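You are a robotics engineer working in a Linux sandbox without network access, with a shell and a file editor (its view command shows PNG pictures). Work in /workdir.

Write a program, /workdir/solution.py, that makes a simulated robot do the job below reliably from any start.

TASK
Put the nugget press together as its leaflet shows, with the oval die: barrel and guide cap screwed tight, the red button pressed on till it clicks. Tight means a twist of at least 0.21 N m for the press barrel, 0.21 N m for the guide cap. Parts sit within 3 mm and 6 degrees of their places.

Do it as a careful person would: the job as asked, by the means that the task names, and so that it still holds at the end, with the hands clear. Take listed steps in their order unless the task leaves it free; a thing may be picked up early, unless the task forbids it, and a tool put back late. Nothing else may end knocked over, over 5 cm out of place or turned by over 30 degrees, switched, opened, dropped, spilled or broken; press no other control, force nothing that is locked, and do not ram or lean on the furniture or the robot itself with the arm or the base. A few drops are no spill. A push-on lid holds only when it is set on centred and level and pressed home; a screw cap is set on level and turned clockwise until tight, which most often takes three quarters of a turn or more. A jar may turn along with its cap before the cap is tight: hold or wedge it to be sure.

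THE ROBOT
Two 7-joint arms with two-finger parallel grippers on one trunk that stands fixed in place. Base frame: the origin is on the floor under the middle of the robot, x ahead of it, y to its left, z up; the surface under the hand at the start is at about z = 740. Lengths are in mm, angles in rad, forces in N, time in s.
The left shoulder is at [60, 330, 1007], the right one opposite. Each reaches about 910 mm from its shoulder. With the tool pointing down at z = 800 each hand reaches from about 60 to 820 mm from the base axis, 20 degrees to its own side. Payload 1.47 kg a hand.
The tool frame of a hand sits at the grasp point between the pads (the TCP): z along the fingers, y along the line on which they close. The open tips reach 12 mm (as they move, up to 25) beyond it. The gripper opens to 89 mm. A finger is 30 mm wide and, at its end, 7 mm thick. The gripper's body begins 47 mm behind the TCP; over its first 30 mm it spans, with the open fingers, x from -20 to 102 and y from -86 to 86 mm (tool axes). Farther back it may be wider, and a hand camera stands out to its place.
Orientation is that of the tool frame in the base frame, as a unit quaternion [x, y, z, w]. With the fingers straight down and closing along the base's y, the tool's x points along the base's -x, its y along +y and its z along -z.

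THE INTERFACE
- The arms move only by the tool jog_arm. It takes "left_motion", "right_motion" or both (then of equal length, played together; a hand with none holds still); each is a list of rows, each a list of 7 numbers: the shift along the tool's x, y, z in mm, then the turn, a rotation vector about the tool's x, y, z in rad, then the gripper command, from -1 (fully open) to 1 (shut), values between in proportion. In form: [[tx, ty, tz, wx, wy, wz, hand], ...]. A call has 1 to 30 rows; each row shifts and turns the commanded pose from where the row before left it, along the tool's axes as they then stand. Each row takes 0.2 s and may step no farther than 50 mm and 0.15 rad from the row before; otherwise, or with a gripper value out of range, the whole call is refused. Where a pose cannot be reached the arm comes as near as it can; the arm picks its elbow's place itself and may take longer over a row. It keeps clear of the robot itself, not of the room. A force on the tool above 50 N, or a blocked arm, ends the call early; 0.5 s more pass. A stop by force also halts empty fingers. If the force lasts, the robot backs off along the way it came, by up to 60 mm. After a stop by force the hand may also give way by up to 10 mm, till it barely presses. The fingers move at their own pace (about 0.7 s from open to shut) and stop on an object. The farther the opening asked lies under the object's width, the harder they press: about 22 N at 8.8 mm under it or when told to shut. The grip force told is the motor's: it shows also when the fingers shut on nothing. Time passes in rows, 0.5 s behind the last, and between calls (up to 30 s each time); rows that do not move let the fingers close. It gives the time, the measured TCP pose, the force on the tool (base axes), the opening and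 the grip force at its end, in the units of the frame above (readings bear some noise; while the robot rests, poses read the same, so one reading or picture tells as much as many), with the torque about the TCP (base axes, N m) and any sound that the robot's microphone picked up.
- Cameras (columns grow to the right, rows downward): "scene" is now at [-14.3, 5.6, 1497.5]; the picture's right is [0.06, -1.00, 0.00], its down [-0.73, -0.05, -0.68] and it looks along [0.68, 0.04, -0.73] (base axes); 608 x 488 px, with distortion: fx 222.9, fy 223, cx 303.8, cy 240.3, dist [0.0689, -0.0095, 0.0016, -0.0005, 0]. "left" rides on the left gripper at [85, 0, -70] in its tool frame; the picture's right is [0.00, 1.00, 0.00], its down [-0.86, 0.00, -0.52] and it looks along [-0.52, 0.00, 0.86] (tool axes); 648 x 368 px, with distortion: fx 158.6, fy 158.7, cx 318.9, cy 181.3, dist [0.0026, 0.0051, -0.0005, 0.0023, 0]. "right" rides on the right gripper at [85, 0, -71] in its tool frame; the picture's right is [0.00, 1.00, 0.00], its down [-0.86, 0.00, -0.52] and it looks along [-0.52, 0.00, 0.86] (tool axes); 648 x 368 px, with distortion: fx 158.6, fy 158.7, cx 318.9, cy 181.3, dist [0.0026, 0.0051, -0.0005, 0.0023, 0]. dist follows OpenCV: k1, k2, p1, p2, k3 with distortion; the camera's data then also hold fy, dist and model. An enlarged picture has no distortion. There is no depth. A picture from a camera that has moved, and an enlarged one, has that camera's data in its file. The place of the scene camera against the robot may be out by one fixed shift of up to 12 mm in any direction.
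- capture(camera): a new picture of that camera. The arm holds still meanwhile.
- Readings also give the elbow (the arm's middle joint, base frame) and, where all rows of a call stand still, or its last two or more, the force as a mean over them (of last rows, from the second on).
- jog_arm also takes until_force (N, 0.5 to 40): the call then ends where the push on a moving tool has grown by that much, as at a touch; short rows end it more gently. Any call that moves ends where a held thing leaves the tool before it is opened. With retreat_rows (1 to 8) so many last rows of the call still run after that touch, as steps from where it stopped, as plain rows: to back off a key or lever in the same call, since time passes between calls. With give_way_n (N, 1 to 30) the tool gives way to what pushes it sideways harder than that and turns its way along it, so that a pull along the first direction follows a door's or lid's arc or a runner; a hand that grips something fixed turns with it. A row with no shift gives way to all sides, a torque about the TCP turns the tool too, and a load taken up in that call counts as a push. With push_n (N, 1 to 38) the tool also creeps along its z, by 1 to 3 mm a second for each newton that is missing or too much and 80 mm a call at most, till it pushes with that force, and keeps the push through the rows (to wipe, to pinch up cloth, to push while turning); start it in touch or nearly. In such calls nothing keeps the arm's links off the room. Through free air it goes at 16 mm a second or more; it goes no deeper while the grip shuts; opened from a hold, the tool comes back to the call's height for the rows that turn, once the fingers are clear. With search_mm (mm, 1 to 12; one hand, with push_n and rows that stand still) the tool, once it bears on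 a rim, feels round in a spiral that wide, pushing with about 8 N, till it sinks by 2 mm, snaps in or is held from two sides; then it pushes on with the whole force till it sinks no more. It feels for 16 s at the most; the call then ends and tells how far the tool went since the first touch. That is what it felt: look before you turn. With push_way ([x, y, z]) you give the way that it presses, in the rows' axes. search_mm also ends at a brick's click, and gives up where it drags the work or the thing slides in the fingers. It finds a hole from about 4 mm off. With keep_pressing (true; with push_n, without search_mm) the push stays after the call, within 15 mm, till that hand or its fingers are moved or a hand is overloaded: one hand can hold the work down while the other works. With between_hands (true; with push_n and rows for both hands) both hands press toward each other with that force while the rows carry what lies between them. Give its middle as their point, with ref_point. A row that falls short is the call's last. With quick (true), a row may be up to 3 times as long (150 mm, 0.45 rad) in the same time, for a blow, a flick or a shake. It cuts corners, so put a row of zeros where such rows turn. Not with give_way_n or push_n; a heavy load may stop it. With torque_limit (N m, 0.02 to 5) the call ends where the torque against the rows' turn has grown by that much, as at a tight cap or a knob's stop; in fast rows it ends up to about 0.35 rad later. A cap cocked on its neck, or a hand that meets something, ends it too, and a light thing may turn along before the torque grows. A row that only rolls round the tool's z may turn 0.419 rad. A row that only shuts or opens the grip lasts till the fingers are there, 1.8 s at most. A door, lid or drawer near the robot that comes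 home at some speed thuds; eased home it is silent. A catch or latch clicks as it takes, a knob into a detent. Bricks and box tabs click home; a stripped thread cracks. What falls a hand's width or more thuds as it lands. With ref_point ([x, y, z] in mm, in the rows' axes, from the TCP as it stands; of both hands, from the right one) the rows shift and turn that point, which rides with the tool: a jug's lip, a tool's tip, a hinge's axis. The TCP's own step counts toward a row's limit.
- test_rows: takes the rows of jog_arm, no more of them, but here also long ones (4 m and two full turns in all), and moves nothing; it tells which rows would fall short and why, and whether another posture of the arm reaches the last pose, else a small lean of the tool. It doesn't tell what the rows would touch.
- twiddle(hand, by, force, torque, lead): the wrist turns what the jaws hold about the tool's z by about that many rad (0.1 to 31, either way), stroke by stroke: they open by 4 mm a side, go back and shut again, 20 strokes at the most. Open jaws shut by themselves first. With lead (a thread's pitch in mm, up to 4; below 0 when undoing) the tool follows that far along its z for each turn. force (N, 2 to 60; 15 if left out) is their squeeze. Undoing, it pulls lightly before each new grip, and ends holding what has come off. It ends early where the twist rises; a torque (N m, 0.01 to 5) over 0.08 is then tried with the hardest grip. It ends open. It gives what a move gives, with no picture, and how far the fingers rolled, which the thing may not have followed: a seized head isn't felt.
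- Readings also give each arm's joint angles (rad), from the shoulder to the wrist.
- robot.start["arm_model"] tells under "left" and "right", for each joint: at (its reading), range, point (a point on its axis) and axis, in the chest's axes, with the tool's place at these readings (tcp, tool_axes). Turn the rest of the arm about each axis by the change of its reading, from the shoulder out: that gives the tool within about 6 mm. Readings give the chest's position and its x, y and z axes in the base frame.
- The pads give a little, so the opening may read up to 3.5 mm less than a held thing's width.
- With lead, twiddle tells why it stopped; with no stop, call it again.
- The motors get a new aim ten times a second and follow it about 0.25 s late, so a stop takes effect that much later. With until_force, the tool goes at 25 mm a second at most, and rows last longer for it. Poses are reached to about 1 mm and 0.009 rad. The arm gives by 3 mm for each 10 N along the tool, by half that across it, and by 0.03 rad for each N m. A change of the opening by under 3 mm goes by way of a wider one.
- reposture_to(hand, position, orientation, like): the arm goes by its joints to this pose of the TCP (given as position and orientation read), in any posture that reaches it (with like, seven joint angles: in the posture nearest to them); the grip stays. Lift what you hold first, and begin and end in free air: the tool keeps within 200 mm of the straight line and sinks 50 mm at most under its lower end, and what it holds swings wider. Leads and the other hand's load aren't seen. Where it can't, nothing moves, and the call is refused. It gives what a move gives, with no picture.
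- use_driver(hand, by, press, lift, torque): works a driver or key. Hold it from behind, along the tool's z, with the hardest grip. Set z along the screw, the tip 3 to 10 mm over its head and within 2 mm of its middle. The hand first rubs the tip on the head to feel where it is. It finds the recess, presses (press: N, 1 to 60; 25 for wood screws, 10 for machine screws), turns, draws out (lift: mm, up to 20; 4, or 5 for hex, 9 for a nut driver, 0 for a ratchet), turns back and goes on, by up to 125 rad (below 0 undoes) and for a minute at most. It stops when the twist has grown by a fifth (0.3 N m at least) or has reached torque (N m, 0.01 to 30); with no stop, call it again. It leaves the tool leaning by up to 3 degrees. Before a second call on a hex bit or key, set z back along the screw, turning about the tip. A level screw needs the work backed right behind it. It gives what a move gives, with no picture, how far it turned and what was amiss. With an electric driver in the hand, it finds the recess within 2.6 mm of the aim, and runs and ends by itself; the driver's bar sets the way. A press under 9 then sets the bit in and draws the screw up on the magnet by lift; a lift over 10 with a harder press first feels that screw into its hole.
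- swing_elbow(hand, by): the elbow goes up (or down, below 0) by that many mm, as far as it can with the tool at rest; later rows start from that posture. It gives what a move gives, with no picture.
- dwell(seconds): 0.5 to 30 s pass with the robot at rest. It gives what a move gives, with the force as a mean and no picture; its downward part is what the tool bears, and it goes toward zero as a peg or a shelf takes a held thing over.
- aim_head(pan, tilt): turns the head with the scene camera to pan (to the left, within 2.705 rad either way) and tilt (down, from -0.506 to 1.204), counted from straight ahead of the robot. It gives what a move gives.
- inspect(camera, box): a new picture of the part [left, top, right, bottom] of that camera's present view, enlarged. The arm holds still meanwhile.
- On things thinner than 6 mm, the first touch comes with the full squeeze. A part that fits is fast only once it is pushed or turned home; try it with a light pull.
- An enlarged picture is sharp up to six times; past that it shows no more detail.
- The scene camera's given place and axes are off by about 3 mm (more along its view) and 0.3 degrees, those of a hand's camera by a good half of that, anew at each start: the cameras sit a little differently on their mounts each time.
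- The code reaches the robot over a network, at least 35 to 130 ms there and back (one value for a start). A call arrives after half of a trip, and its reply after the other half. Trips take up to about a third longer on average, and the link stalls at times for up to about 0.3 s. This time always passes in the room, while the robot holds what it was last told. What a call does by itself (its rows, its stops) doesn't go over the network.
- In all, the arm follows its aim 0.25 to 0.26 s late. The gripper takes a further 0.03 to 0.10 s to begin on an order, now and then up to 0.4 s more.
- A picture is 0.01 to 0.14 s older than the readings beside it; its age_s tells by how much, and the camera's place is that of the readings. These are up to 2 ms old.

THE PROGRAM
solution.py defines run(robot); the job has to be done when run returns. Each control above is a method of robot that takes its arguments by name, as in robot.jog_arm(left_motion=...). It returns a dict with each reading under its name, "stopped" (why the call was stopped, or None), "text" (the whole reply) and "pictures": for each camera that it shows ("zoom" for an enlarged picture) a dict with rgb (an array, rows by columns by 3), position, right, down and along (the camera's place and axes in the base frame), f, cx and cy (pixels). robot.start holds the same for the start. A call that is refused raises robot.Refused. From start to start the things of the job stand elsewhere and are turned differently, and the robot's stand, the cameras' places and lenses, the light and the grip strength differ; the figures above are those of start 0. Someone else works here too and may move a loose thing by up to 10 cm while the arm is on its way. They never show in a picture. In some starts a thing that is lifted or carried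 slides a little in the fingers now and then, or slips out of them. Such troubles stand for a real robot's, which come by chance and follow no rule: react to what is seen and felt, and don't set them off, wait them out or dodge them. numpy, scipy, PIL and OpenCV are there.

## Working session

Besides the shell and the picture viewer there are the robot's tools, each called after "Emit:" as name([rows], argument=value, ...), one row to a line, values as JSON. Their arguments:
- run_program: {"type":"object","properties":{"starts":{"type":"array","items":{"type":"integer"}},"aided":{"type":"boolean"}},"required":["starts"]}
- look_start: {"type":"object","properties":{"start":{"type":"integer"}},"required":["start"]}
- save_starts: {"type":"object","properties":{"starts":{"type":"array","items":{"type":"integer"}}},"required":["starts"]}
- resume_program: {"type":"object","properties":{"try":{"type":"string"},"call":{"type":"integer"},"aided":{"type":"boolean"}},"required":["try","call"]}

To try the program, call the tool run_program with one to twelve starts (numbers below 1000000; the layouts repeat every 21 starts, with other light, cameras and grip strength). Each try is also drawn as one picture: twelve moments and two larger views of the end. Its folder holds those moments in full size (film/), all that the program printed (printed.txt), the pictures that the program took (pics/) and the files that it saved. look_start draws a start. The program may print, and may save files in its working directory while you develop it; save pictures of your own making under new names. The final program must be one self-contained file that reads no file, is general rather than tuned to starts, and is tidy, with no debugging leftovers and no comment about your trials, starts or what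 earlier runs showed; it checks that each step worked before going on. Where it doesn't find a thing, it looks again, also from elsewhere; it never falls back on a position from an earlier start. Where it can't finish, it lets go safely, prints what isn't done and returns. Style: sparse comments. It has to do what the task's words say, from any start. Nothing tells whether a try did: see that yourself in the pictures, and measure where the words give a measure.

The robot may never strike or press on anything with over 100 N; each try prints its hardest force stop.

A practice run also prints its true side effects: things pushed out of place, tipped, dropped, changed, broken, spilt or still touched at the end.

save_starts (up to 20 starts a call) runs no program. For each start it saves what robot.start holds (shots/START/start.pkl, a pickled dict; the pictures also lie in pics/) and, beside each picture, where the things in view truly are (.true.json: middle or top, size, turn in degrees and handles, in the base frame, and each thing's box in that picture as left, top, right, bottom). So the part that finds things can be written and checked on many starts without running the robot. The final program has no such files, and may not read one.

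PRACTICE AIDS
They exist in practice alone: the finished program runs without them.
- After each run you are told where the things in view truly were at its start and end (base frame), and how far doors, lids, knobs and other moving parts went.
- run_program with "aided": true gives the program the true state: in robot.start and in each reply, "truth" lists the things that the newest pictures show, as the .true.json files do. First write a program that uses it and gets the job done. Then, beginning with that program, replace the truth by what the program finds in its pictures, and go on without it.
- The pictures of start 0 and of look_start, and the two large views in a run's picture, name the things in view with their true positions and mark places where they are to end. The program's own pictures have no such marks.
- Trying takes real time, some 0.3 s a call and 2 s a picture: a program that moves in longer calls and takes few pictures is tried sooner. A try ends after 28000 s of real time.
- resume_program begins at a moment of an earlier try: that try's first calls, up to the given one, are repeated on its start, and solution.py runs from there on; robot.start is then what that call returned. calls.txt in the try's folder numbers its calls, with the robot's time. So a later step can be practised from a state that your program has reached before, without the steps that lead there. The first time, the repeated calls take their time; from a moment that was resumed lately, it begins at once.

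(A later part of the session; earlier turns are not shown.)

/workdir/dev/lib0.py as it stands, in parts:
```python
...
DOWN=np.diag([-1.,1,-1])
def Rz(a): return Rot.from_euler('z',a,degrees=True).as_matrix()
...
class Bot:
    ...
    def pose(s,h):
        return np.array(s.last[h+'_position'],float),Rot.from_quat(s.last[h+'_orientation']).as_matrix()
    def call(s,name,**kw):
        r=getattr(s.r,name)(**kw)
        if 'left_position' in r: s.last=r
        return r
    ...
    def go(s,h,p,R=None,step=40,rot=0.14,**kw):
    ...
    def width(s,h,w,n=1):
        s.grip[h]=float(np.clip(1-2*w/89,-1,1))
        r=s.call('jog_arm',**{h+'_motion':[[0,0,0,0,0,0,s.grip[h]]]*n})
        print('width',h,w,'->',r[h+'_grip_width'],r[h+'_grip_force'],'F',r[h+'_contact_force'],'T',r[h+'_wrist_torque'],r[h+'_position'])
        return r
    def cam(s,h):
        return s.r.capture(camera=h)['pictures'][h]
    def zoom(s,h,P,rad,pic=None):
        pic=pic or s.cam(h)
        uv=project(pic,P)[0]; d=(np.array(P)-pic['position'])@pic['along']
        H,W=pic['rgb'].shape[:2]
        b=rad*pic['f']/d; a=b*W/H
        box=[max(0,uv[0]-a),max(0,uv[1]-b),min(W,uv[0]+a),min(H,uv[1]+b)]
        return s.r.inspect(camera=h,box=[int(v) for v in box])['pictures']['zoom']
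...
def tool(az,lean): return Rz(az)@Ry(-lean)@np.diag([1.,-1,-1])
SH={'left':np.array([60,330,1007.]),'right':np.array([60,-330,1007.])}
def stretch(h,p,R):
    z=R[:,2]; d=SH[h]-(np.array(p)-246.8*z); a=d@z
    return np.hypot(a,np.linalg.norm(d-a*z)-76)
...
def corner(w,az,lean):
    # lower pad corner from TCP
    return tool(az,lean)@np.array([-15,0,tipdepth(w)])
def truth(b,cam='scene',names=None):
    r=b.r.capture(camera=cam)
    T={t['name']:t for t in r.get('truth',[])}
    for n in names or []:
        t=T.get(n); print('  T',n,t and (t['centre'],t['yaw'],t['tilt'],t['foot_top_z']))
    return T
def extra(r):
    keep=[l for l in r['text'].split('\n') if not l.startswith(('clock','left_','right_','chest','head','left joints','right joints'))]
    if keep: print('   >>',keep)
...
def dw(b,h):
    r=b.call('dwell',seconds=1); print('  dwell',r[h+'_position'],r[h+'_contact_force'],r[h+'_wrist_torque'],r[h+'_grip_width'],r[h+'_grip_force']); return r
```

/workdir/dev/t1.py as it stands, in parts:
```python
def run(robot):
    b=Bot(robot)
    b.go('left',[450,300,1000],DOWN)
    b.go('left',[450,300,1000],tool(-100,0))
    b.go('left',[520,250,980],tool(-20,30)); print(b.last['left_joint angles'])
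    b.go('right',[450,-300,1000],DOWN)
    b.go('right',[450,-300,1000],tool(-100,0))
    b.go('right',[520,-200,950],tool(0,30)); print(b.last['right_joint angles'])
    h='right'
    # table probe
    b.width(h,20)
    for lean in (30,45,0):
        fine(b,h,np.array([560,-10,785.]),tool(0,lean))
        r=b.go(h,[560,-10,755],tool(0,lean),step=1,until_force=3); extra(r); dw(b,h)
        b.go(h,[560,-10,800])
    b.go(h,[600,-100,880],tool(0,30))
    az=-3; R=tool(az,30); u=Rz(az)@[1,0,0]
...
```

Emit:
run_program(starts=[0], aided=true)

```text
start 0: the program crashed; ended at 205 s after 96 calls; force stops 0; side effects: none; picture: runs/006_start0/film.png
truly, at the start (base frame, mm): catch pan middle [722.0, -132.0, 751.0], turned -93.0 degrees; oval die middle [608.0, 189.0, 758.0], turned -57.0 degrees; press piston middle [735.0, 253.0, 801.0], turned -86.0 degrees; portion sleeve middle [559.0, -181.0, 747.0], turned 176.0 degrees; press handle middle [691.0, -207.0, 747.0], turned -6.0 degrees; press barrel middle [704.0, 158.0, 773.0], turned -88.0 degrees; guide cap middle [584.0, -89.0, 753.0], turned 85.0 degrees; handle button middle [603.0, -159.0, 748.0], turned 33.0 degrees; die board middle [598.0, 231.0, 747.0], turned -77.0 degrees; noodle die middle [588.0, 272.0, 758.0], turned -77.0 degrees; nugget press stand middle [713.0, 30.0, 772.0], turned -90.0 degrees; party box cover middle [628.0, -372.0, 757.0], turned 0.0 degrees; enamel pot cover middle [598.0, 440.0, 761.0], turned -90.0 degrees
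truly, at the end (base frame, mm): catch pan middle [722.0, -132.0, 751.0], turned -93.0 degrees; oval die middle [608.0, 189.0, 758.0], turned -57.0 degrees; press piston middle [735.0, 253.0, 801.0], turned -86.0 degrees; portion sleeve middle [559.0, -181.0, 747.0], turned 176.0 degrees; press handle middle [691.0, -207.0, 747.0], turned -6.0 degrees; press barrel middle [704.0, 158.0, 773.0], turned -88.0 degrees; guide cap middle [584.0, -89.0, 753.0], turned 85.0 degrees; handle button middle [603.0, -159.0, 748.0], turned 33.0 degrees; noodle die middle [588.0, 272.0, 758.0], turned -77.0 degrees; die board middle [598.0, 231.0, 747.0], turned -77.0 degrees; party box cover middle [628.0, -372.0, 757.0], turned 0.0 degrees; enamel pot cover middle [598.0, 440.0, 761.0], turned -90.0 degrees; gauze strainer middle [726.0, 362.0, 752.0], turned -90.0 degrees; gold divider middle [568.0, -507.0, 768.0], turned -90.0 degrees; nugget press stand middle [713.0, 30.0, 772.0], turned -90.0 degrees; divider holder middle [568.0, -522.0, 749.0], turned -90.0 degrees
T [0.03, 0.0, -0.01] w 0.1 None
  T catch pan ([722.0, -132.0, 751.0], -93.0, 0, [740.0, 763.0])
go right [599.29  30.   789.13] -> [ 403.1 -194.4  826. ] rot err 1.797 F [0.3, 0.7, 0.4] T [0.02, -0.01, 0.01] w 0.1 None
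go right [599.29  30.   789.13] -> [ 402.9 -193.2  827.1] rot err 1.801 F [0.2, -0.1, -0.3] T [-0.05, 0.07, 0.02] w 0.1 None
go right [599.29  30.   789.13] -> [ 402.  -191.9  827. ] rot err 1.790 F [0.2, 0.0, -0.6] T [0.0, 0.0, -0.01] w 0.1 None
  T catch pan ([722.0, -132.0, 751.0], -93.0, 0, [740.0, 763.0])
go right [659.29  30.   789.13] -> [ 402.  -191.3  828.9] rot err 1.790 F [0.3, 0.0, 0.6] T [0.01, 0.02, 0.0] w 0.1 None
   >> ['right hand out of reach, approached as far as the arm can: row 1 (row 1: joint 2, 7 at its end (1 is at the shoulder); short by 3.0 mm and 0.017 rad)']
  dwell [402.0, -191.3, 828.9] [0.1, 0.3, -0.5] [-0.02, -0.05, 0.01] 0.1 17.7
  T catch pan ([722.0, -132.0, 751.0], -93.0, 0, [740.0, 763.0])
  T nugget press stand ([713.0, 30.0, 772.0], -90.0, 0, [740.0, 804.0])
go right [ 401.  -191.3  822.9] -> [ 401.1 -191.   829.2] rot err 1.790 F [-0.3, 0.0, -0.7] T [0.0, 0.02, -0.01] w 0.1 None
   >> ['right hand out of reach, approached as far as the arm can: row 1 (row 1: joint 2, 7 at its end (1 is at the shoulder); short by 1.0 mm and 0.14 rad)']
  dwell [401.2, -190.9, 829.2] [-0.6, 0.0, 0.3] [-0.02, -0.01, 0.0] 0.1 17.4
width right 50 -> 50.0 0.1 F [0.3, 0.8, 0.1] T [0.01, 0.0, -0.02] [401.1, -190.9, 829.2]
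go right [ 361.1 -190.9  889.2] -> [ 400.  -191.5  830.2] rot err 1.783 F [0.5, 0.5, 0.1] T [0.02, 0.0, 0.01] w 50.0 None
  T catch pan ([722.0, -132.0, 751.0], -93.0, 0, [740.0, 763.0])
  T nugget press stand ([713.0, 30.0, 772.0], -90.0, 0, [740.0, 804.0])
Traceback (most recent call last):
  File "solution.py", line 123, in run
    b.zoom(h,[700,30,770],70)
    ~~~~~~^^^^^^^^^^^^^^^^^^^
  File "solution.py", line 57, in zoom
    return s.r.inspect(camera=h,box=[int(v) for v in box])['pictures']['zoom']
           ~~~~~~~~~~~^^^^^^^^^^^^^^^^^^^^^^^^^^^^^^^^^^^^
Refused: 525 is not a number from 0 to 368
```

```bash
cd /workdir; head -14 runs/006_start0/printed.txt | cut -c1-260; cat dev/lib0.py | head -5
```

```text
go left [ 450.  300. 1000.] -> [450.3 300.7 999.8] rot err 0.004 F [0.4, -0.7, 0.3] T [0.0, 0.03, 0.02] w 89.0 None
go left [ 450.  300. 1000.] -> [449.4 299.2 999.4] rot err 0.009 F [-0.5, -0.1, -0.8] T [0.0, 0.0, -0.01] w 89.0 None
go left [520. 250. 980.] -> [520.  249.2 980.9] rot err 0.011 F [-0.5, 0.3, -0.8] T [0.02, 0.01, 0.01] w 89.0 None
[0.187, -0.314, -0.03, 2.525, 0.225, 0.424, -0.367]
go right [ 450. -300. 1000.] -> [ 448.6 -300.5 1000.1] rot err 0.003 F [-1.0, -0.5, -0.1] T [0.01, 0.0, 0.0] w 88.8 None
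go right [ 450. -300. 1000.] -> [ 450.6 -300.3  999.6] rot err 0.250 F [-0.1, 1.0, -0.1] T [-0.02, 0.0, 0.01] w 88.8 None
go right [ 520. -200.  950.] -> [ 450.6 -300.4  999.6] rot err 2.039 F [-0.3, 0.4, 0.0] T [0.0, -0.02, 0.03] w 88.8 None
[2.466, -1.953, -0.525, 2.066, -1.464, 2.656, -3.056]
width right 20 -> 19.3 0.1 F [0.3, -0.9, 0.1] T [-0.01, 0.01, -0.03] [450.6, -300.4, 999.6]
go right [560. -10. 785.] -> [ 450.5 -299.5  998.7] rot err 2.032 F [-0.4, -0.3, 0.0] T [0.0, 0.02, -0.02] w 19.3 None
go right [560. -10. 785.] -> [ 450.5 -299.6  998.8] rot err 2.032 F [0.3, -0.1, -1.0] T [0.01, 0.02, -0.01] w 19.3 None
go right [560. -10. 785.] -> [ 450.5 -299.6  998.8] rot err 2.032 F [-0.4, 0.0, 0.6] T [-0.02, 0.0, -0.01] w 19.3 None
go right [560. -10. 755.] -> [ 450.5 -299.6  997.9] rot err 2.032 F [0.5, -0.7, -0.1] T [-0.02, 0.02, 0.0] w 19.3 None
  dwell [450.5, -299.6, 997.9] [-0.2, 0.0, 0.6] [0.0, 0.01, 0.0] 19.3 0.1
import numpy as np, cv2, pickle
from scipy.spatial.transform import Rotation as Rot
np.set_printoptions(precision=2,suppress=True,linewidth=160)
DOWN=np.diag([-1.,1,-1])
def Rz(a): return Rot.from_euler('z',a,degrees=True).as_matrix()
```

```bash
cd /workdir; cat >> dev/lib0.py <<'E'
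LIKE=[0.19,-0.3,0.0,2.4,0.2,0.5,-0.3]
def home(b,h):
    s=1 if h=='left' else -1
    r=b.call('reposture_to',hand=h,position=[500,s*290,980],orientation=[float(v) for v in Rot.from_matrix(tool(-s*15,20)).as_quat()],like=LIKE)
    print('home',h,r[h+'_position'],r[h+'_joint angles'],r['clock']); extra(r)
E
python3 - <<'E'
s=open('/workdir/dev/t1.py').read()
a=s.index("    b.go('left',[450,300,1000],DOWN)"); c=s.index("    h='right'")
s=s[:a]+"    home(b,'left'); home(b,'right')\n"+s[c:]
open('/workdir/dev/t1.py','w').write(s)
E
cat dev/lib0.py dev/t1.py > solution.py
```

```text
(no output)
```

Emit:
run_program(starts=[0], aided=true)

```text
start 0: the program ran to its end; ended at 75 s after 58 calls; force stops 0; side effects: none; picture: runs/007_start0/film.png
truly, at the start (base frame, mm): catch pan middle [722.0, -132.0, 751.0], turned -93.0 degrees; oval die middle [608.0, 189.0, 758.0], turned -57.0 degrees; press piston middle [735.0, 253.0, 801.0], turned -86.0 degrees; portion sleeve middle [559.0, -181.0, 747.0], turned 176.0 degrees; press handle middle [691.0, -207.0, 747.0], turned -6.0 degrees; press barrel middle [704.0, 158.0, 773.0], turned -88.0 degrees; guide cap middle [584.0, -89.0, 753.0], turned 85.0 degrees; handle button middle [603.0, -159.0, 748.0], turned 33.0 degrees; die board middle [598.0, 231.0, 747.0], turned -77.0 degrees; noodle die middle [588.0, 272.0, 758.0], turned -77.0 degrees; nugget press stand middle [713.0, 30.0, 772.0], turned -90.0 degrees; party box cover middle [628.0, -372.0, 757.0], turned 0.0 degrees; enamel pot cover middle [598.0, 440.0, 761.0], turned -90.0 degrees
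truly, at the end (base frame, mm): catch pan middle [710.0, 30.0, 765.0], turned -91.0 degrees; oval die middle [608.0, 189.0, 758.0], turned -57.0 degrees; press piston middle [735.0, 253.0, 801.0], turned -86.0 degrees; portion sleeve middle [559.0, -181.0, 747.0], turned 176.0 degrees; press handle middle [691.0, -207.0, 747.0], turned -6.0 degrees; press barrel middle [704.0, 158.0, 773.0], turned -88.0 degrees; guide cap middle [584.0, -89.0, 753.0], turned 85.0 degrees; handle button middle [603.0, -159.0, 748.0], turned 33.0 degrees; noodle die middle [588.0, 272.0, 758.0], turned -77.0 degrees; die board middle [598.0, 231.0, 747.0], turned -77.0 degrees; party box cover middle [628.0, -372.0, 757.0], turned 0.0 degrees; enamel pot cover middle [598.0, 440.0, 761.0], turned -90.0 degrees; gauze strainer middle [726.0, 362.0, 752.0], turned -90.0 degrees; nugget press stand middle [713.0, 30.0, 772.0], turned -90.0 degrees; gold divider middle [568.0, -507.0, 768.0], turned -90.0 degrees; divider holder middle [568.0, -522.0, 749.0], turned -90.0 degrees
] rot err 0.002 F [0.1, 0.3, -0.6] T [-0.01, 0.01, -0.01] w 27.8 None
go right [544.29  30.   789.13] -> [546.5  29.4 789.8] rot err 0.002 F [0.3, -0.4, 0.4] T [0.01, 0.01, 0.02] w 27.8 None
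go right [544.29  30.   789.13] -> [544.1  30.1 789.4] rot err 0.003 F [0.6, -0.3, -0.5] T [0.0, 0.02, 0.02] w 27.8 None
  T catch pan ([606.0, 29.0, 768.0], -91.0, 0, [756.0, 780.0])
go right [599.29  30.   789.13] -> [598.1  30.3 790.1] rot err 0.002 F [0.3, 0.1, -1.6] T [0.0, 0.04, 0.01] w 27.8 None
go right [599.29  30.   789.13] -> [598.2  30.2 787.7] rot err 0.008 F [-0.3, 0.4, -0.6] T [-0.02, 0.03, 0.05] w 27.8 None
go right [599.29  30.   789.13] -> [599.9  29.5 789.2] rot err 0.003 F [0.1, 0.5, -1.3] T [0.0, 0.02, 0.0] w 27.8 None
  T catch pan ([661.0, 29.0, 768.0], -91.0, 0, [756.0, 780.0])
go right [659.29  30.   789.13] -> [649.1  30.8 788.2] rot err 0.003 F [-0.1, 0.5, -0.3] T [0.01, 0.07, 0.03] w 27.8 stopped in row 19 (right hand): the force on the tool changed by as much as was asked; the commanded pose now lies on the row's line, as far along as the tool got
   >> ["stopped in row 19 (right hand): the force on the tool changed by as much as was asked; the commanded pose now lies on the row's line, as far along as the tool got"]
  dwell [649.0, 30.7, 789.1] [-0.7, -0.2, -1.3] [0.01, 0.04, 0.0] 27.8 22.3
  T catch pan ([711.0, 30.0, 768.0], -91.0, 0, [756.0, 780.0])
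  T nugget press stand ([713.0, 30.0, 772.0], -90.0, 0, [740.0, 804.0])
go right [648.   30.7 783.1] -> [648.2  30.6 786.2] rot err 0.003 F [-0.4, -0.4, 1.0] T [-0.05, 0.02, 0.0] w 27.8 stopped in row 7 (right hand): the force on the tool changed by as much as was asked; the commanded pose now lies on the row's line, as far along as the tool got
   >> ["stopped in row 7 (right hand): the force on the tool changed by as much as was asked; the commanded pose now lies on the row's line, as far along as the tool got"]
  dwell [648.3, 30.7, 786.3] [0.0, 0.6, 0.6] [-0.02, 0.0, 0.0] 27.8 21.6
width right 50 -> 49.9 0.1 F [0.7, 0.7, -0.1] T [0.02, -0.04, 0.0] [648.4, 29.6, 786.5]
go right [608.4  29.6 846.5] -> [607.3  31.4 846.3] rot err 0.004 F [0.4, -0.1, 0.5] T [-0.01, 0.0, -0.04] w 49.9 None
  T catch pan ([710.0, 30.0, 765.0], -91.0, 0, [754.0, 777.0])
  T nugget press stand ([713.0, 30.0, 772.0], -90.0, 0, [740.0, 804.0])
[0.45, 0.553, 0.201, 1.789, -0.869, 0.517, 1.306]
go right [ 520. -200.  950.] -> [ 521.9 -200.1  947.7] rot err 0.003 F [-0.6, 0.0, 0.0] T [0.03, -0.03, -0.02] w 49.9 None
```

```bash
cd /workdir; cat $(ls -d runs/* | tail -1)/printed.txt | cut -c1-260
```

```text
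home left [500.3, 290.3, 980.0] [0.152, -0.326, -0.08, 2.45, 0.059, 0.677, -0.232] 3.5
home right [500.1, -290.2, 979.9] [0.101, -0.328, -0.033, 2.454, 0.089, 0.675, -0.25] 6.7
width right 20 -> 19.4 0.2 F [-0.4, 0.1, 0.2] T [0.01, 0.02, 0.02] [500.2, -290.1, 979.9]
go right [560. -10. 785.] -> [557.1  -9.2 782. ] rot err 0.008 F [-0.9, 0.0, 0.5] T [0.02, -0.02, -0.02] w 19.4 None
go right [560. -10. 785.] -> [560.5 -10.1 786.3] rot err 0.003 F [0.1, 0.2, 0.2] T [-0.02, 0.0, 0.02] w 19.4 None
go right [560. -10. 785.] -> [560.8 -10.3 785.3] rot err 0.003 F [-0.4, 0.6, 0.4] T [-0.03, 0.0, 0.0] w 19.4 None
go right [560. -10. 755.] -> [560.9 -10.3 769.5] rot err 0.003 F [0.4, -0.8, 0.1] T [0.02, -0.03, -0.04] w 19.4 stopped in row 20 (right hand): the force on the tool changed by as much as was asked; the commanded pose now lies on the row's line, as far along a
   >> ["stopped in row 20 (right hand): the force on the tool changed by as much as was asked; the commanded pose now lies on the row's line, as far along as the tool got"]
  dwell [560.9, -10.3, 769.5] [-0.1, 0.3, -0.4] [-0.01, -0.04, -0.03] 19.4 0.1
go right [560. -10. 800.] -> [559.6 -10.2 800.1] rot err 0.002 F [-0.9, -0.5, 0.4] T [-0.01, 0.0, -0.02] w 19.4 None
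go right [560. -10. 785.] -> [560.5  -9.6 783.7] rot err 0.006 F [-0.1, -0.8, 0.8] T [-0.01, -0.05, -0.02] w 19.4 None
go right [560. -10. 785.] -> [559.4  -9.3 786. ] rot err 0.007 F [0.4, -0.6, 0.3] T [-0.01, 0.03, -0.05] w 19.4 None
go right [560. -10. 785.] -> [560.4 -10.5 784.8] rot err 0.009 F [0.8, -0.9, -0.3] T [-0.01, -0.02, -0.01] w 19.4 None
go right [560. -10. 755.] -> [560.5 -11.  768.6] rot err 0.009 F [-0.2, -0.1, -0.1] T [-0.02, -0.04, 0.01] w 19.4 stopped in row 20 (right hand): the force on the tool changed by as much as was asked; the commanded pose now lies on the row's line, as far along
   >> ["stopped in row 20 (right hand): the force on the tool changed by as much as was asked; the commanded pose now lies on the row's line, as far along as the tool got"]
  dwell [559.6, -11.0, 768.7] [-0.8, 0.4, 0.2] [-0.02, 0.03, 0.02] 19.4 0.0
go right [560. -10. 800.] -> [560.3 -10.3 800.9] rot err 0.002 F [0.0, 0.6, -0.2] T [0.01, -0.03, 0.0] w 19.4 None
go right [560. -10. 785.] -> [559.4  -9.6 784.9] rot err 0.006 F [-0.1, 0.1, -0.7] T [0.04, 0.01, -0.02] w 19.4 None
go right [560. -10. 785.] -> [560.7 -10.5 784.7] rot err 0.003 F [0.0, 0.0, -0.1] T [-0.01, -0.01, 0.0] w 19.4 None
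go right [560. -10. 785.] -> [559.8 -10.5 784.6] rot err 0.003 F [-0.6, 0.6, 0.0] T [0.02, 0.04, 0.0] w 19.4 None
go right [560. -10. 755.] -> [560.   -9.9 765.3] rot err 0.003 F [-0.4, 0.1, 0.5] T [-0.03, -0.01, -0.02] w 19.4 stopped in row 23 (right hand): the force on the tool changed by as much as was asked; the commanded pose now lies on the row's line, as far along 
   >> ["stopped in row 23 (right hand): the force on the tool changed by as much as was asked; the commanded pose now lies on the row's line, as far along as the tool got"]
  dwell [560.0, -9.8, 765.3] [0.3, 0.2, -0.5] [-0.02, -0.01, -0.02] 19.4 0.1
go right [560. -10. 800.] -> [561.   -9.8 800.1] rot err 0.002 F [0.4, 1.1, 0.1] T [-0.04, 0.0, -0.02] w 19.4 None
go right [ 600. -100.  880.] -> [ 599.9 -100.5  880.3] rot err 0.008 F [0.1, 0.3, 0.1] T [0.01, 0.0, -0.02] w 19.4 None
width right 50 -> 49.8 0.0 F [-1.5, 0.2, 0.1] T [0.01, 0.0, -0.02] [599.9, -100.7, 880.2]
go right [ 661.37 -128.82  822.13] -> [ 662.7 -128.6  820.6] rot err 0.006 F [0.2, 0.4, 0.4] T [0.03, 0.01, 0.03] w 49.8 None
go right [ 661.37 -128.82  772.13] -> [ 661.1 -128.6  774.4] rot err 0.006 F [-0.4, -0.7, -0.8] T [0.0, 0.01, 0.01] w 49.8 None
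go right [ 661.37 -128.82  772.13] -> [ 660.3 -128.8  771.2] rot err 0.007 F [-0.2, 0.6, 0.5] T [0.0, 0.02, 0.04] w 49.8 None
go right [ 661.37 -128.82  772.13] -> [ 661.1 -128.9  772.5] rot err 0.011 F [-0.2, -0.4, 0.4] T [-0.01, 0.0, 0.03] w 49.8 None
width right 0 -> 27.8 21.7 F [0.5, 0.1, 0.5] T [0.03, -0.02, 0.02] [660.9, -129.1, 772.5]
  dwell [660.9, -129.1, 772.5] [-0.5, -1.0, 1.7] [0.02, -0.01, -0.02] 27.8 22.0
go right [ 661.37 -128.82  832.13] -> [ 661.4 -129.   831.2] rot err 0.003 F [1.0, 0.3, -1.0] T [0.05, 0.01, 0.0] w 27.8 None
  dwell [661.6, -128.5, 831.5] [-0.9, 0.5, 0.1] [0.02, 0.0, -0.02] 27.8 22.3
  T catch pan ([723.0, -133.0, 810.0], -94.0, 0, [798.0, 822.0])
go right [ 539.29 -132.    832.13] -> [ 538.6 -132.9  832.1] rot err 0.003 F [-0.4, 0.4, -0.7] T [0.04, 0.07, 0.0] w 27.8 None
go right [539.29  30.   832.13] -> [538.9  30.4 833.1] rot err 0.002 F [0.1, 0.3, -0.6] T [-0.01, 0.01, -0.01] w 27.8 None
go right [544.29  30.   789.13] -> [546.5  29.4 789.8] rot err 0.002 F [0.3, -0.4, 0.4] T [0.01, 0.01, 0.02] w 27.8 None
go right [544.29  30.   789.13] -> [544.1  30.1 789.4] rot err 0.003 F [0.6, -0.3, -0.5] T [0.0, 0.02, 0.02] w 27.8 None
  T catch pan ([606.0, 29.0, 768.0], -91.0, 0, [756.0, 780.0])
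go right [599.29  30.   789.13] -> [598.1  30.3 790.1] rot err 0.002 F [0.3, 0.1, -1.6] T [0.0, 0.04, 0.01] w 27.8 None
go right [599.29  30.   789.13] -> [598.2  30.2 787.7] rot err 0.008 F [-0.3, 0.4, -0.6] T [-0.02, 0.03, 0.05] w 27.8 None
go right [599.29  30.   789.13] -> [599.9  29.5 789.2] rot err 0.003 F [0.1, 0.5, -1.3] T [0.0, 0.02, 0.0] w 27.8 None
  T catch pan ([661.0, 29.0, 768.0], -91.0, 0, [756.0, 780.0])
go right [659.29  30.   789.13] -> [649.1  30.8 788.2] rot err 0.003 F [-0.1, 0.5, -0.3] T [0.01, 0.07, 0.03] w 27.8 stopped in row 19 (right hand): the force on the tool changed by as much as was asked; the commanded pose now lies on the row's line, as far al
   >> ["stopped in row 19 (right hand): the force on the tool changed by as much as was asked; the commanded pose now lies on the row's line, as far along as the tool got"]
  dwell [649.0, 30.7, 789.1] [-0.7, -0.2, -1.3] [0.01, 0.04, 0.0] 27.8 22.3
  T catch pan ([711.0, 30.0, 768.0], -91.0, 0, [756.0, 780.0])
  T nugget press stand ([713.0, 30.0, 772.0], -90.0, 0, [740.0, 804.0])
go right [648.   30.7 783.1] -> [648.2  30.6 786.2] rot err 0.003 F [-0.4, -0.4, 1.0] T [-0.05, 0.02, 0.0] w 27.8 stopped in row 7 (right hand): the force on the tool changed by as much as was asked; the commanded pose now lies on the row's line, as far along 
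   >> ["stopped in row 7 (right hand): the force on the tool changed by as much as was asked; the commanded pose now lies on the row's line, as far along as the tool got"]
  dwell [648.3, 30.7, 786.3] [0.0, 0.6, 0.6] [-0.02, 0.0, 0.0] 27.8 21.6
width right 50 -> 49.9 0.1 F [0.7, 0.7, -0.1] T [0.02, -0.04, 0.0] [648.4, 29.6, 786.5]
go right [608.4  29.6 846.5] -> [607.3  31.4 846.3] rot err 0.004 F [0.4, -0.1, 0.5] T [-0.01, 0.0, -0.04] w 49.9 None
  T catch pan ([710.0, 30.0, 765.0], -91.0, 0, [754.0, 777.0])
  T nugget press stand ([713.0, 30.0, 772.0], -90.0, 0, [740.0, 804.0])
[0.45, 0.553, 0.201, 1.789, -0.869, 0.517, 1.306]
go right [ 520. -200.  950.] -> [ 521.9 -200.1  947.7] rot err 0.003 F [-0.6, 0.0, 0.0] T [0.03, -0.03, -0.02] w 49.9 None
```

```bash
cd /workdir
cat >> dev/lib0.py <<'E'
class Bot2(Bot):
    def __init__(s,robot):
        super().__init__(robot); s.cmd={h:s.pose(h) for h in SH}
        for h in SH: s.grip[h]=1. if s.last[h+'_grip_force']>5 else 1-2*s.last[h+'_grip_width']/89
        s.grip={h:float(np.clip(g,-1,1)) for h,g in s.grip.items()}
    def go(s,h,p,R=None,step=40,rot=0.14,say=False,**kw):
        if R is None: R=s.cmd[h][1]
        p=np.array(p,float); p0,R0=s.cmd[h]
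        rows=s.rows(h,p,R,step,rot,start=s.cmd[h])
        for i in range(0,len(rows),30):
            r=s.call('jog_arm',**{h+'_motion':rows[i:i+30]},**kw)
            if r['stopped']: break
        q,Q=s.pose(h); s.cmd[h]=(p,R)
        if r['stopped']:
            d=p-p0; s.cmd[h]=(p0+d*np.clip((q-p0)@d/(d@d+1e-9),0,1),R)
        if 'push_n' in kw: s.cmd[h]=(q,R)
        if say or r['stopped'] or kw or np.linalg.norm(q-p)>3:
            print('go',h[0],p,'->',q,'F',r[h+'_contact_force'],'T',r[h+'_wrist_torque'],'w',r[h+'_grip_width'],(r['stopped'] or '')[:18])
            if not r['stopped'] or 'changed by as much' not in r['stopped']: extra(r)
        return r
    def fine(s,h,p,R=None):
        s.go(h,p,R)
        for i in range(3):
            e=p-s.pose(h)[0]
            if np.linalg.norm(e)<.6: break
            s.go(h,s.cmd[h][0]+e*.8)
        print('fine',h[0],p,'err',s.pose(h)[0]-p,i)
    def rel(s,h,d,**kw): return s.go(h,s.cmd[h][0]+d,**kw)
    def turn(s,h,c,deg,dz=0,rot=.08,**kw):
        p0,R0=s.cmd[h]; n=int(np.ceil(abs(np.radians(deg))/rot)); rows=[]; p,R=p0,R0
        c=np.array([c[0],c[1],0])
        for i in range(1,n+1):
            Q=Rz(deg*i/n); p1=c+Q@(p0-c)+[0,0,dz*i/n]; R1=Q@R0
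            rows.append([*map(float,R.T@(p1-p)),*map(float,Rot.from_matrix(R.T@R1).as_rotvec()),s.grip[h]]); p,R=p1,R1
        r=s.call('jog_arm',**{h+'_motion':rows},**kw); s.cmd[h]=(p,R)
        q,Q=s.pose(h); a=np.degrees(Rot.from_matrix(Q@R0.T).as_rotvec()[2])
        if r['stopped'] or 'push_n' in kw or 'give_way_n' in kw: s.cmd[h]=(q,Rz(a)@R0)
        print('turn %.0f got %.1f'%(deg,a),q,'F',r[h+'_contact_force'],'T',r[h+'_wrist_torque'],'w',r[h+'_grip_width']); extra(r)
        return r
E
cat > dev/t1.py <<'E'
def run(robot):
    b=Bot2(robot); h='left'
    ring=np.array([720.5,30,0])
    az,lean=13,25; R=tool(az,lean); u=Rz(az)@[1,0,0]
    off=-corner(53,az,lean)-2*u+[0,0,1]
    p=np.array([608,189,755])+off
    b.width(h,70); b.go(h,p+[0,0,60],R); b.fine(h,p); b.width(h,0); b.cam(h)
    b.rel(h,[0,0,90],step=15); truth(b,h,['oval die'])
    off=Rz(-33)@off; R=tool(az-33,lean)
    b.go(h,ring+[0,0,845]+off,R); b.fine(h,ring+[0,0,809]+off); truth(b,h,['oval die']); b.zoom(h,ring+[0,0,804],45)
    b.rel(h,[0,0,-12],step=1,until_force=2); truth(b,h,['oval die'])
    r=b.width(h,62); extra(r); b.rel(h,[0,0,40]); truth(b,h,['oval die']); b.zoom(h,ring+[0,0,804],45)
    az,lean=-15,30; R=tool(az,lean); u=Rz(az)@[1,0,0]
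    off=-corner(55,az,lean)-2*u+[0,0,30]
    p=np.array([704,158,740])+off
    b.width(h,80); b.rel(h,[0,0,30]); b.go(h,p+[0,0,80],R); b.fine(h,p); b.width(h,0); b.cam(h)
    b.rel(h,[0,0,85],step=15); truth(b,h,['press barrel'])
    off=Rz(40)@off; R=tool(az+40,lean)
    b.go(h,ring+[0,0,825]+off,R); b.fine(h,ring+[0,0,809]+off); truth(b,h,['press barrel']); b.zoom(h,ring+[0,0,804],55)
    b.rel(h,[0,0,-22],step=1,until_force=4); truth(b,h,['press barrel'])
    for k in range(6):
        r=b.turn(h,ring,-90,torque_limit=0.3,push_n=5,push_way=[float(v) for v in b.cmd[h][1].T@[0,0,-1]])
        dw(b,h); truth(b,h,['press barrel','oval die','nugget press stand'])
        if r['stopped']: break
        b.width(h,70); b.turn(h,ring,90,rot=.14); b.width(h,0)
E
cat dev/lib0.py dev/t1.py > solution.py
```

```text
(no output)
```

Emit:
resume_program(try="007_start0", call=58, aided=true)

```text
start 0: the program ran to its end; ended at 186 s after 77 calls; force stops 0; side effects: press barrel is still touched; picture: runs/008_start0/film.png
truly, at the start (base frame, mm): catch pan middle [722.0, -132.0, 751.0], turned -93.0 degrees; oval die middle [608.0, 189.0, 758.0], turned -57.0 degrees; press piston middle [735.0, 253.0, 801.0], turned -86.0 degrees; portion sleeve middle [559.0, -181.0, 747.0], turned 176.0 degrees; press handle middle [691.0, -207.0, 747.0], turned -6.0 degrees; press barrel middle [704.0, 158.0, 773.0], turned -88.0 degrees; guide cap middle [584.0, -89.0, 753.0], turned 85.0 degrees; handle button middle [603.0, -159.0, 748.0], turned 33.0 degrees; die board middle [598.0, 231.0, 747.0], turned -77.0 degrees; noodle die middle [588.0, 272.0, 758.0], turned -77.0 degrees; nugget press stand middle [713.0, 30.0, 772.0], turned -90.0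 degrees; party box cover middle [628.0, -372.0, 757.0], turned 0.0 degrees; enamel pot cover middle [598.0, 440.0, 761.0], turned -90.0 degrees
truly, at the end (base frame, mm): catch pan middle [710.0, 30.0, 765.0], turned -91.0 degrees; oval die middle [723.0, 29.0, 793.0], turned -94.0 degrees; press piston middle [735.0, 253.0, 801.0], turned -86.0 degrees; portion sleeve middle [559.0, -181.0, 747.0], turned 176.0 degrees; press handle middle [691.0, -207.0, 747.0], turned -6.0 degrees; press barrel middle [723.0, 30.0, 831.0], turned 126.0 degrees; guide cap middle [584.0, -89.0, 753.0], turned 85.0 degrees; handle button middle [603.0, -159.0, 748.0], turned 33.0 degrees; nugget press stand middle [713.0, 30.0, 772.0], turned -90.0 degrees; nugget press leaflet middle [893.0, 46.0, 873.0], turned -90.0 degrees; die board middle [598.0, 231.0, 747.0], turned -77.0 degrees; party box cover middle [628.0, -372.0, 757.0], turned 0.0 degrees; noodle die middle [588.0, 272.0, 758.0], turned -77.0 degrees; gauze strainer middle [726.0, 362.0, 752.0], turned -90.0 degrees; gold divider middle [568.0, -507.0, 768.0], turned -90.0 degrees; divider holder middle [568.0, -522.0, 749.0], turned -90.0 degrees
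7, 28.6, 850.0]
turn -90 got -89.9 [721.3  33.4 847.5] F [-3.9, 4.9, 5.6] T [0.12, 0.06, 0.01] w 58.0
  dwell [721.3, 33.4, 847.5] [-4.4, 5.0, 5.1] [0.14, 0.11, 0.03] 58.0 21.3
  T press barrel ([723.0, 30.0, 833.0], 38.0, 0, [800.0, 866.0])
  T oval die ([723.0, 30.0, 793.0], -94.0, 0, [790.0, 796.0])
  T nugget press stand ([713.0, 30.0, 772.0], -90.0, 0, [740.0, 804.0])
width left 70 -> 69.7 0.0 F [0.0, 0.1, 0.6] T [-0.03, 0.03, 0.01] [721.2, 33.5, 847.2]
turn 90 got 89.7 [717.1  26.7 846.8] F [-0.1, 0.4, 0.4] T [-0.01, 0.04, -0.01] w 69.7
width left 0 -> 57.8 22.3 F [-0.3, 1.8, -0.3] T [-0.03, -0.01, 0.0] [716.9, 27.3, 847.2]
turn -90 got -89.8 [721.9  32.8 843.8] F [-5.3, 7.9, 4.9] T [0.13, 0.05, 0.04] w 57.8
  dwell [721.9, 32.8, 843.8] [-6.4, 7.7, 4.9] [0.16, 0.08, 0.0] 57.8 22.0
  T press barrel ([723.0, 30.0, 832.0], -53.0, 0, [799.0, 865.0])
  T oval die ([723.0, 30.0, 793.0], -94.0, 0, [790.0, 796.0])
  T nugget press stand ([713.0, 30.0, 772.0], -90.0, 0, [740.0, 804.0])
width left 70 -> 69.6 0.0 F [0.5, 0.3, -0.5] T [0.02, -0.01, 0.01] [721.8, 32.7, 843.8]
turn 90 got 89.8 [716.4  28.  841.7] F [0.0, 0.5, -0.4] T [-0.01, 0.01, -0.01] w 69.6
width left 0 -> 58.1 21.3 F [-0.3, 0.1, -0.2] T [-0.05, 0.02, 0.01] [716.3, 27.2, 841.6]
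turn -90 got -90.1 [721.5  33.4 838.6] F [-7.4, 8.8, 4.8] T [0.14, 0.11, 0.0] w 58.1
  dwell [721.5, 33.4, 838.6] [-5.8, 7.9, 4.1] [0.16, 0.11, 0.02] 58.1 22.3
  T press barrel ([723.0, 30.0, 831.0], -143.0, 0, [798.0, 864.0])
  T oval die ([723.0, 30.0, 793.0], -94.0, 0, [790.0, 796.0])
  T nugget press stand ([713.0, 30.0, 772.0], -90.0, 0, [740.0, 804.0])
width left 70 -> 69.6 0.1 F [0.6, 0.1, 0.2] T [0.0, -0.01, 0.0] [721.5, 33.5, 838.6]
turn 90 got 89.9 [716.1  23.4 837.6] F [0.4, -0.8, 0.6] T [0.0, -0.06, 0.0] w 69.6
width left 0 -> 57.9 21.5 F [-2.1, 3.5, 1.4] T [0.18, -0.01, 0.05] [716.4, 27.3, 837.2]
turn -90 got -90.0 [721.7  32.7 833.9] F [-5.0, 8.3, 2.5] T [0.18, 0.01, 0.02] w 57.9
  dwell [721.7, 32.8, 833.9] [-4.4, 6.7, 4.2] [0.17, 0.08, 0.02] 57.9 21.9
  T press barrel ([723.0, 30.0, 831.0], 127.0, 0, [798.0, 864.0])
  T oval die ([723.0, 29.0, 793.0], -94.0, 0, [790.0, 796.0])
  T nugget press stand ([713.0, 30.0, 772.0], -90.0, 0, [740.0, 804.0])
width left 70 -> 69.8 0.2 F [-1.0, 0.1, 0.5] T [-0.02, 0.01, 0.02] [721.7, 32.8, 833.8]
turn 90 got 89.8 [718.3  24.1 832.8] F [0.6, 0.3, -0.4] T [0.02, -0.02, 0.03] w 69.8
width left 0 -> 58.2 22.0 F [-0.4, 3.2, 0.8] T [0.15, 0.02, -0.07] [718.5, 28.1, 832.9]
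```

```bash
cd /workdir; cat $(ls -d runs/* | tail -1)/printed.txt | cut -c1-330 | head -40
```

```text
width left 70 -> 70.0 0.1 F [0.1, -0.3, -0.2] T [-0.03, -0.01, 0.0] [500.2, 290.0, 980.0]
fine l [610.56 189.59 781.58] err [0.04 0.21 0.22] 1
width left 0 -> 51.8 21.3 F [0.3, 0.0, 0.0] T [-0.02, 0.0, 0.0] [610.3, 189.9, 780.8]
  T oval die ([608.0, 190.0, 849.0], -57.0, 0, [846.0, 852.0])
fine l [722.97  29.1  835.58] err [-0.07 -0.1  -0.28] 1
  T oval die ([721.0, 30.0, 813.0], -90.0, 0, [809.0, 816.0])
go l [722.7   30.14 822.68] -> [723.3  30.  830.9] F [0.2, 0.3, -0.6] T [-0.01, 0.01, 0.01] w 51.8 stopped in row 6 (
  T oval die ([721.0, 31.0, 808.0], -90.0, 0, [805.0, 811.0])
width left 62 -> 62.3 0.1 F [-0.4, 0.0, -0.4] T [0.01, 0.02, -0.01] [723.3, 30.0, 830.9]
  T oval die ([723.0, 30.0, 793.0], -94.0, 0, [790.0, 796.0])
width left 80 -> 80.7 0.0 F [-0.2, -1.5, -0.3] T [0.0, -0.01, -0.01] [722.8, 30.1, 870.4]
fine l [704.53 157.86 795.58] err [-0.53 -0.06  0.22] 2
width left 0 -> 55.5 21.8 F [-0.2, 1.9, -0.2] T [-0.04, -0.02, 0.0] [704.2, 157.1, 795.9]
  T press barrel ([706.0, 157.0, 857.0], -88.0, 0, [824.0, 890.0])
fine l [721.    30.23 864.58] err [-0.3  -0.03 -0.28] 2
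  T press barrel ([721.0, 30.0, 842.0], -48.0, 0, [809.0, 875.0])
go l [720.84  30.05 841.98] -> [722.8  30.4 858.9] F [2.8, 0.2, -2.2] T [-0.04, -0.05, 0.06] w 55.1 stopped in row 8 (
  T press barrel ([723.0, 30.0, 835.0], -53.0, 0, [802.0, 868.0])
turn -90 got -90.1 [722.7  30.3 857.8] F [3.5, 0.2, 1.4] T [0.12, -0.2, 0.03] w 54.9
  dwell [722.7, 30.3, 857.8] [2.4, 1.6, 2.1] [0.11, -0.13, 0.02] 54.9 20.0
  T press barrel ([723.0, 30.0, 834.0], -143.0, 0, [801.0, 867.0])
  T oval die ([723.0, 30.0, 793.0], -94.0, 0, [790.0, 796.0])
  T nugget press stand ([713.0, 30.0, 772.0], -90.0, 0, [740.0, 804.0])
width left 70 -> 69.3 0.2 F [0.6, 0.5, -0.8] T [-0.01, -0.02, 0.01] [722.6, 30.2, 857.7]
turn 90 got 90.0 [719.6  31.7 853.4] F [0.1, 0.1, 0.1] T [-0.04, -0.04, 0.02] w 69.3
width left 0 -> 56.0 21.1 F [4.8, -3.2, 0.3] T [0.09, -0.04, -0.02] [721.0, 29.9, 854.1]
turn -90 got -89.8 [721.9  31.7 852.1] F [-2.7, 4.1, 4.1] T [0.08, 0.13, 0.05] w 57.4
  dwell [721.9, 31.6, 852.1] [-4.0, 3.0, 5.2] [0.08, 0.13, 0.05] 57.4 21.5
  T press barrel ([723.0, 30.0, 834.0], 127.0, 0, [801.0, 867.0])
  T oval die ([723.0, 30.0, 793.0], -94.0, 0, [790.0, 796.0])
  T nugget press stand ([713.0, 30.0, 772.0], -90.0, 0, [740.0, 804.0])
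width left 70 -> 69.8 0.1 F [0.1, 0.6, 0.0] T [-0.01, 0.0, 0.0] [722.3, 31.5, 853.2]
turn 90 got 89.7 [718.6  29.1 849.5] F [0.8, 0.4, -0.1] T [-0.04, -0.03, 0.02] w 69.8
width left 0 -> 58.0 21.7 F [0.9, -2.0, 1.3] T [0.05, 0.06, 0.0] [718.7, 28.6, 850.0]
turn -90 got -89.9 [721.3  33.4 847.5] F [-3.9, 4.9, 5.6] T [0.12, 0.06, 0.01] w 58.0
  dwell [721.3, 33.4, 847.5] [-4.4, 5.0, 5.1] [0.14, 0.11, 0.03] 58.0 21.3
  T press barrel ([723.0, 30.0, 833.0], 38.0, 0, [800.0, 866.0])
  T oval die ([723.0, 30.0, 793.0], -94.0, 0, [790.0, 796.0])
  T nugget press stand ([713.0, 30.0, 772.0], -90.0, 0, [740.0, 804.0])
width left 70 -> 69.7 0.0 F [0.0, 0.1, 0.6] T [-0.03, 0.03, 0.01] [721.2, 33.5, 847.2]
```

```bash
cd /workdir; tail -3 runs/008_start0/calls.txt; grep -n "" runs/008_start0/calls.txt | sed -n '1,3p'; cat > dev/t1.py <<'E'
def run(robot):
    b=Bot2(robot); h='left'
    ring=np.array([723,30,0])
    az,lean=25,30; R=tool(az,lean); u=Rz(az)@[1,0,0]
    off=-corner(55,az,lean)-2*u
    b.width(h,72); b.fine(h,ring+[0,0,832]+off,R); b.width(h,0)
    for k in range(6):
        r=b.turn(h,ring,-90,dz=-.75,torque_limit=0.3)
        dw(b,h); truth(b,h,['press barrel','oval die','nugget press stand'])
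        if r['stopped']: break
        b.width(h,72); b.turn(h,ring,90,dz=.75,rot=.14); b.width(h,0)
    for lim in (.3,.5,.7,1.0,1.4):
        r=b.turn(h,ring,-15,rot=.01,torque_limit=lim)
        dw(b,h); truth(b,h,['press barrel','oval die','nugget press stand'])
E
cat dev/lib0.py dev/t1.py > solution.py
```

```text
133 181.3 s jog_arm
134 184.3 s jog_arm
135 185.8 s jog_arm
1:1 3.5 s reposture_to
2:2 6.7 s reposture_to
3:3 7.8 s jog_arm
```

Emit:
resume_program(try="008_start0", call=135, aided=true)

```text
start 0: the program ran to its end; ended at 248 s after 36 calls; force stops 0; side effects: press barrel is still touched; picture: runs/009_start0/film.png
truly, at the start (base frame, mm): catch pan middle [722.0, -132.0, 751.0], turned -93.0 degrees; oval die middle [608.0, 189.0, 758.0], turned -57.0 degrees; press piston middle [735.0, 253.0, 801.0], turned -86.0 degrees; portion sleeve middle [559.0, -181.0, 747.0], turned 176.0 degrees; press handle middle [691.0, -207.0, 747.0], turned -6.0 degrees; press barrel middle [704.0, 158.0, 773.0], turned -88.0 degrees; guide cap middle [584.0, -89.0, 753.0], turned 85.0 degrees; handle button middle [603.0, -159.0, 748.0], turned 33.0 degrees; die board middle [598.0, 231.0, 747.0], turned -77.0 degrees; noodle die middle [588.0, 272.0, 758.0], turned -77.0 degrees; nugget press stand middle [713.0, 30.0, 772.0], turned -90.0 degrees; party box cover middle [628.0, -372.0, 757.0], turned 0.0 degrees; enamel pot cover middle [598.0, 440.0, 761.0], turned -90.0 degrees
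truly, at the end (base frame, mm): catch pan middle [710.0, 30.0, 765.0], turned -91.0 degrees; oval die middle [723.0, 30.0, 793.0], turned -95.0 degrees; press piston middle [735.0, 253.0, 801.0], turned -86.0 degrees; portion sleeve middle [559.0, -181.0, 747.0], turned 176.0 degrees; press handle middle [691.0, -207.0, 747.0], turned -6.0 degrees; press barrel middle [723.0, 30.0, 829.0], turned -60.0 degrees; guide cap middle [584.0, -89.0, 753.0], turned 85.0 degrees; handle button middle [603.0, -159.0, 748.0], turned 33.0 degrees; nugget press stand middle [713.0, 30.0, 772.0], turned -90.0 degrees; nugget press leaflet middle [893.0, 46.0, 873.0], turned -90.0 degrees; die board middle [598.0, 231.0, 747.0], turned -77.0 degrees; party box cover middle [628.0, -372.0, 757.0], turned 0.0 degrees; noodle die middle [588.0, 272.0, 758.0], turned -77.0 degrees; gauze strainer middle [726.0, 362.0, 752.0], turned -90.0 degrees; gold divider middle [568.0, -507.0, 768.0], turned -90.0 degrees; divider holder middle [568.0, -522.0, 749.0], turned -90.0 degrees
3, 0.5, 0.0] T [0.0, -0.02, -0.16] w 54.8
   >> ['stopped in row 5 (left hand): the torque grew by the amount asked; the commanded pose is now the measured one']
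  dwell [723.6, 30.3, 857.3] [-0.7, -0.3, -0.6] [-0.01, -0.03, -0.17] 54.8 21.6
  T press barrel ([723.0, 30.0, 829.0], -51.0, 0, [796.0, 862.0])
  T oval die ([723.0, 30.0, 793.0], -95.0, 0, [790.0, 796.0])
  T nugget press stand ([713.0, 30.0, 772.0], -90.0, 0, [740.0, 804.0])
turn -15 got -0.4 [723.6  30.3 857.2] F [-0.3, 0.2, 0.2] T [0.0, 0.04, -0.06] w 54.8
   >> ['stopped in row 4 (left hand): the torque grew by the amount asked; the commanded pose is now the measured one']
  dwell [723.6, 30.3, 857.2] [0.0, 0.0, -0.2] [0.05, -0.03, -0.07] 54.8 22.0
  T press barrel ([723.0, 30.0, 829.0], -52.0, 0, [796.0, 862.0])
  T oval die ([723.0, 30.0, 793.0], -95.0, 0, [790.0, 796.0])
  T nugget press stand ([713.0, 30.0, 772.0], -90.0, 0, [740.0, 804.0])
turn -15 got -8.7 [723.9  30.2 857.2] F [-0.2, -0.7, -0.4] T [0.03, -0.03, 0.01] w 55.2
   >> ['stopped in row 18 (left hand): the torque grew by the amount asked; the commanded pose is now the measured one']
  dwell [723.9, 30.2, 857.2] [0.5, -0.4, 0.0] [-0.02, 0.0, 0.01] 55.2 21.8
  T press barrel ([723.0, 30.0, 829.0], -60.0, 0, [796.0, 862.0])
  T oval die ([723.0, 30.0, 793.0], -95.0, 0, [790.0, 796.0])
  T nugget press stand ([713.0, 30.0, 772.0], -90.0, 0, [740.0, 804.0])
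turn -15 got -14.7 [724.2  29.8 857.2] F [0.9, -1.5, -0.8] T [0.06, -0.02, 0.1] w 55.7
  dwell [724.2, 29.7, 857.2] [0.2, -2.3, -0.9] [0.06, -0.05, 0.16] 55.7 21.4
  T press barrel ([723.0, 30.0, 829.0], -60.0, 0, [796.0, 862.0])
  T oval die ([723.0, 30.0, 793.0], -95.0, 0, [790.0, 796.0])
  T nugget press stand ([713.0, 30.0, 772.0], -90.0, 0, [740.0, 804.0])
turn -15 got -13.8 [724.5  29.5 857.7] F [2.7, -3.2, 0.8] T [-0.08, -0.02, 0.47] w 55.9
  dwell [724.5, 29.5, 857.7] [2.1, -2.9, 0.5] [-0.04, -0.02, 0.48] 55.9 22.0
  T press barrel ([723.0, 30.0, 829.0], -60.0, 0, [796.0, 862.0])
  T oval die ([723.0, 30.0, 793.0], -95.0, 0, [790.0, 796.0])
  T nugget press stand ([713.0, 30.0, 772.0], -90.0, 0, [740.0, 804.0])
turn -15 got -14.3 [723.4  29.7 857.2] F [-0.3, -2.1, 0.0] T [-0.01, 0.02, 0.44] w 54.6
  dwell [723.4, 29.7, 857.2] [0.5, -2.5, -0.3] [-0.04, 0.0, 0.4] 54.6 22.0
  T press barrel ([723.0, 30.0, 829.0], -60.0, 0, [796.0, 862.0])
  T oval die ([723.0, 30.0, 793.0], -95.0, 0, [790.0, 796.0])
  T nugget press stand ([713.0, 30.0, 772.0], -90.0, 0, [740.0, 804.0])
```

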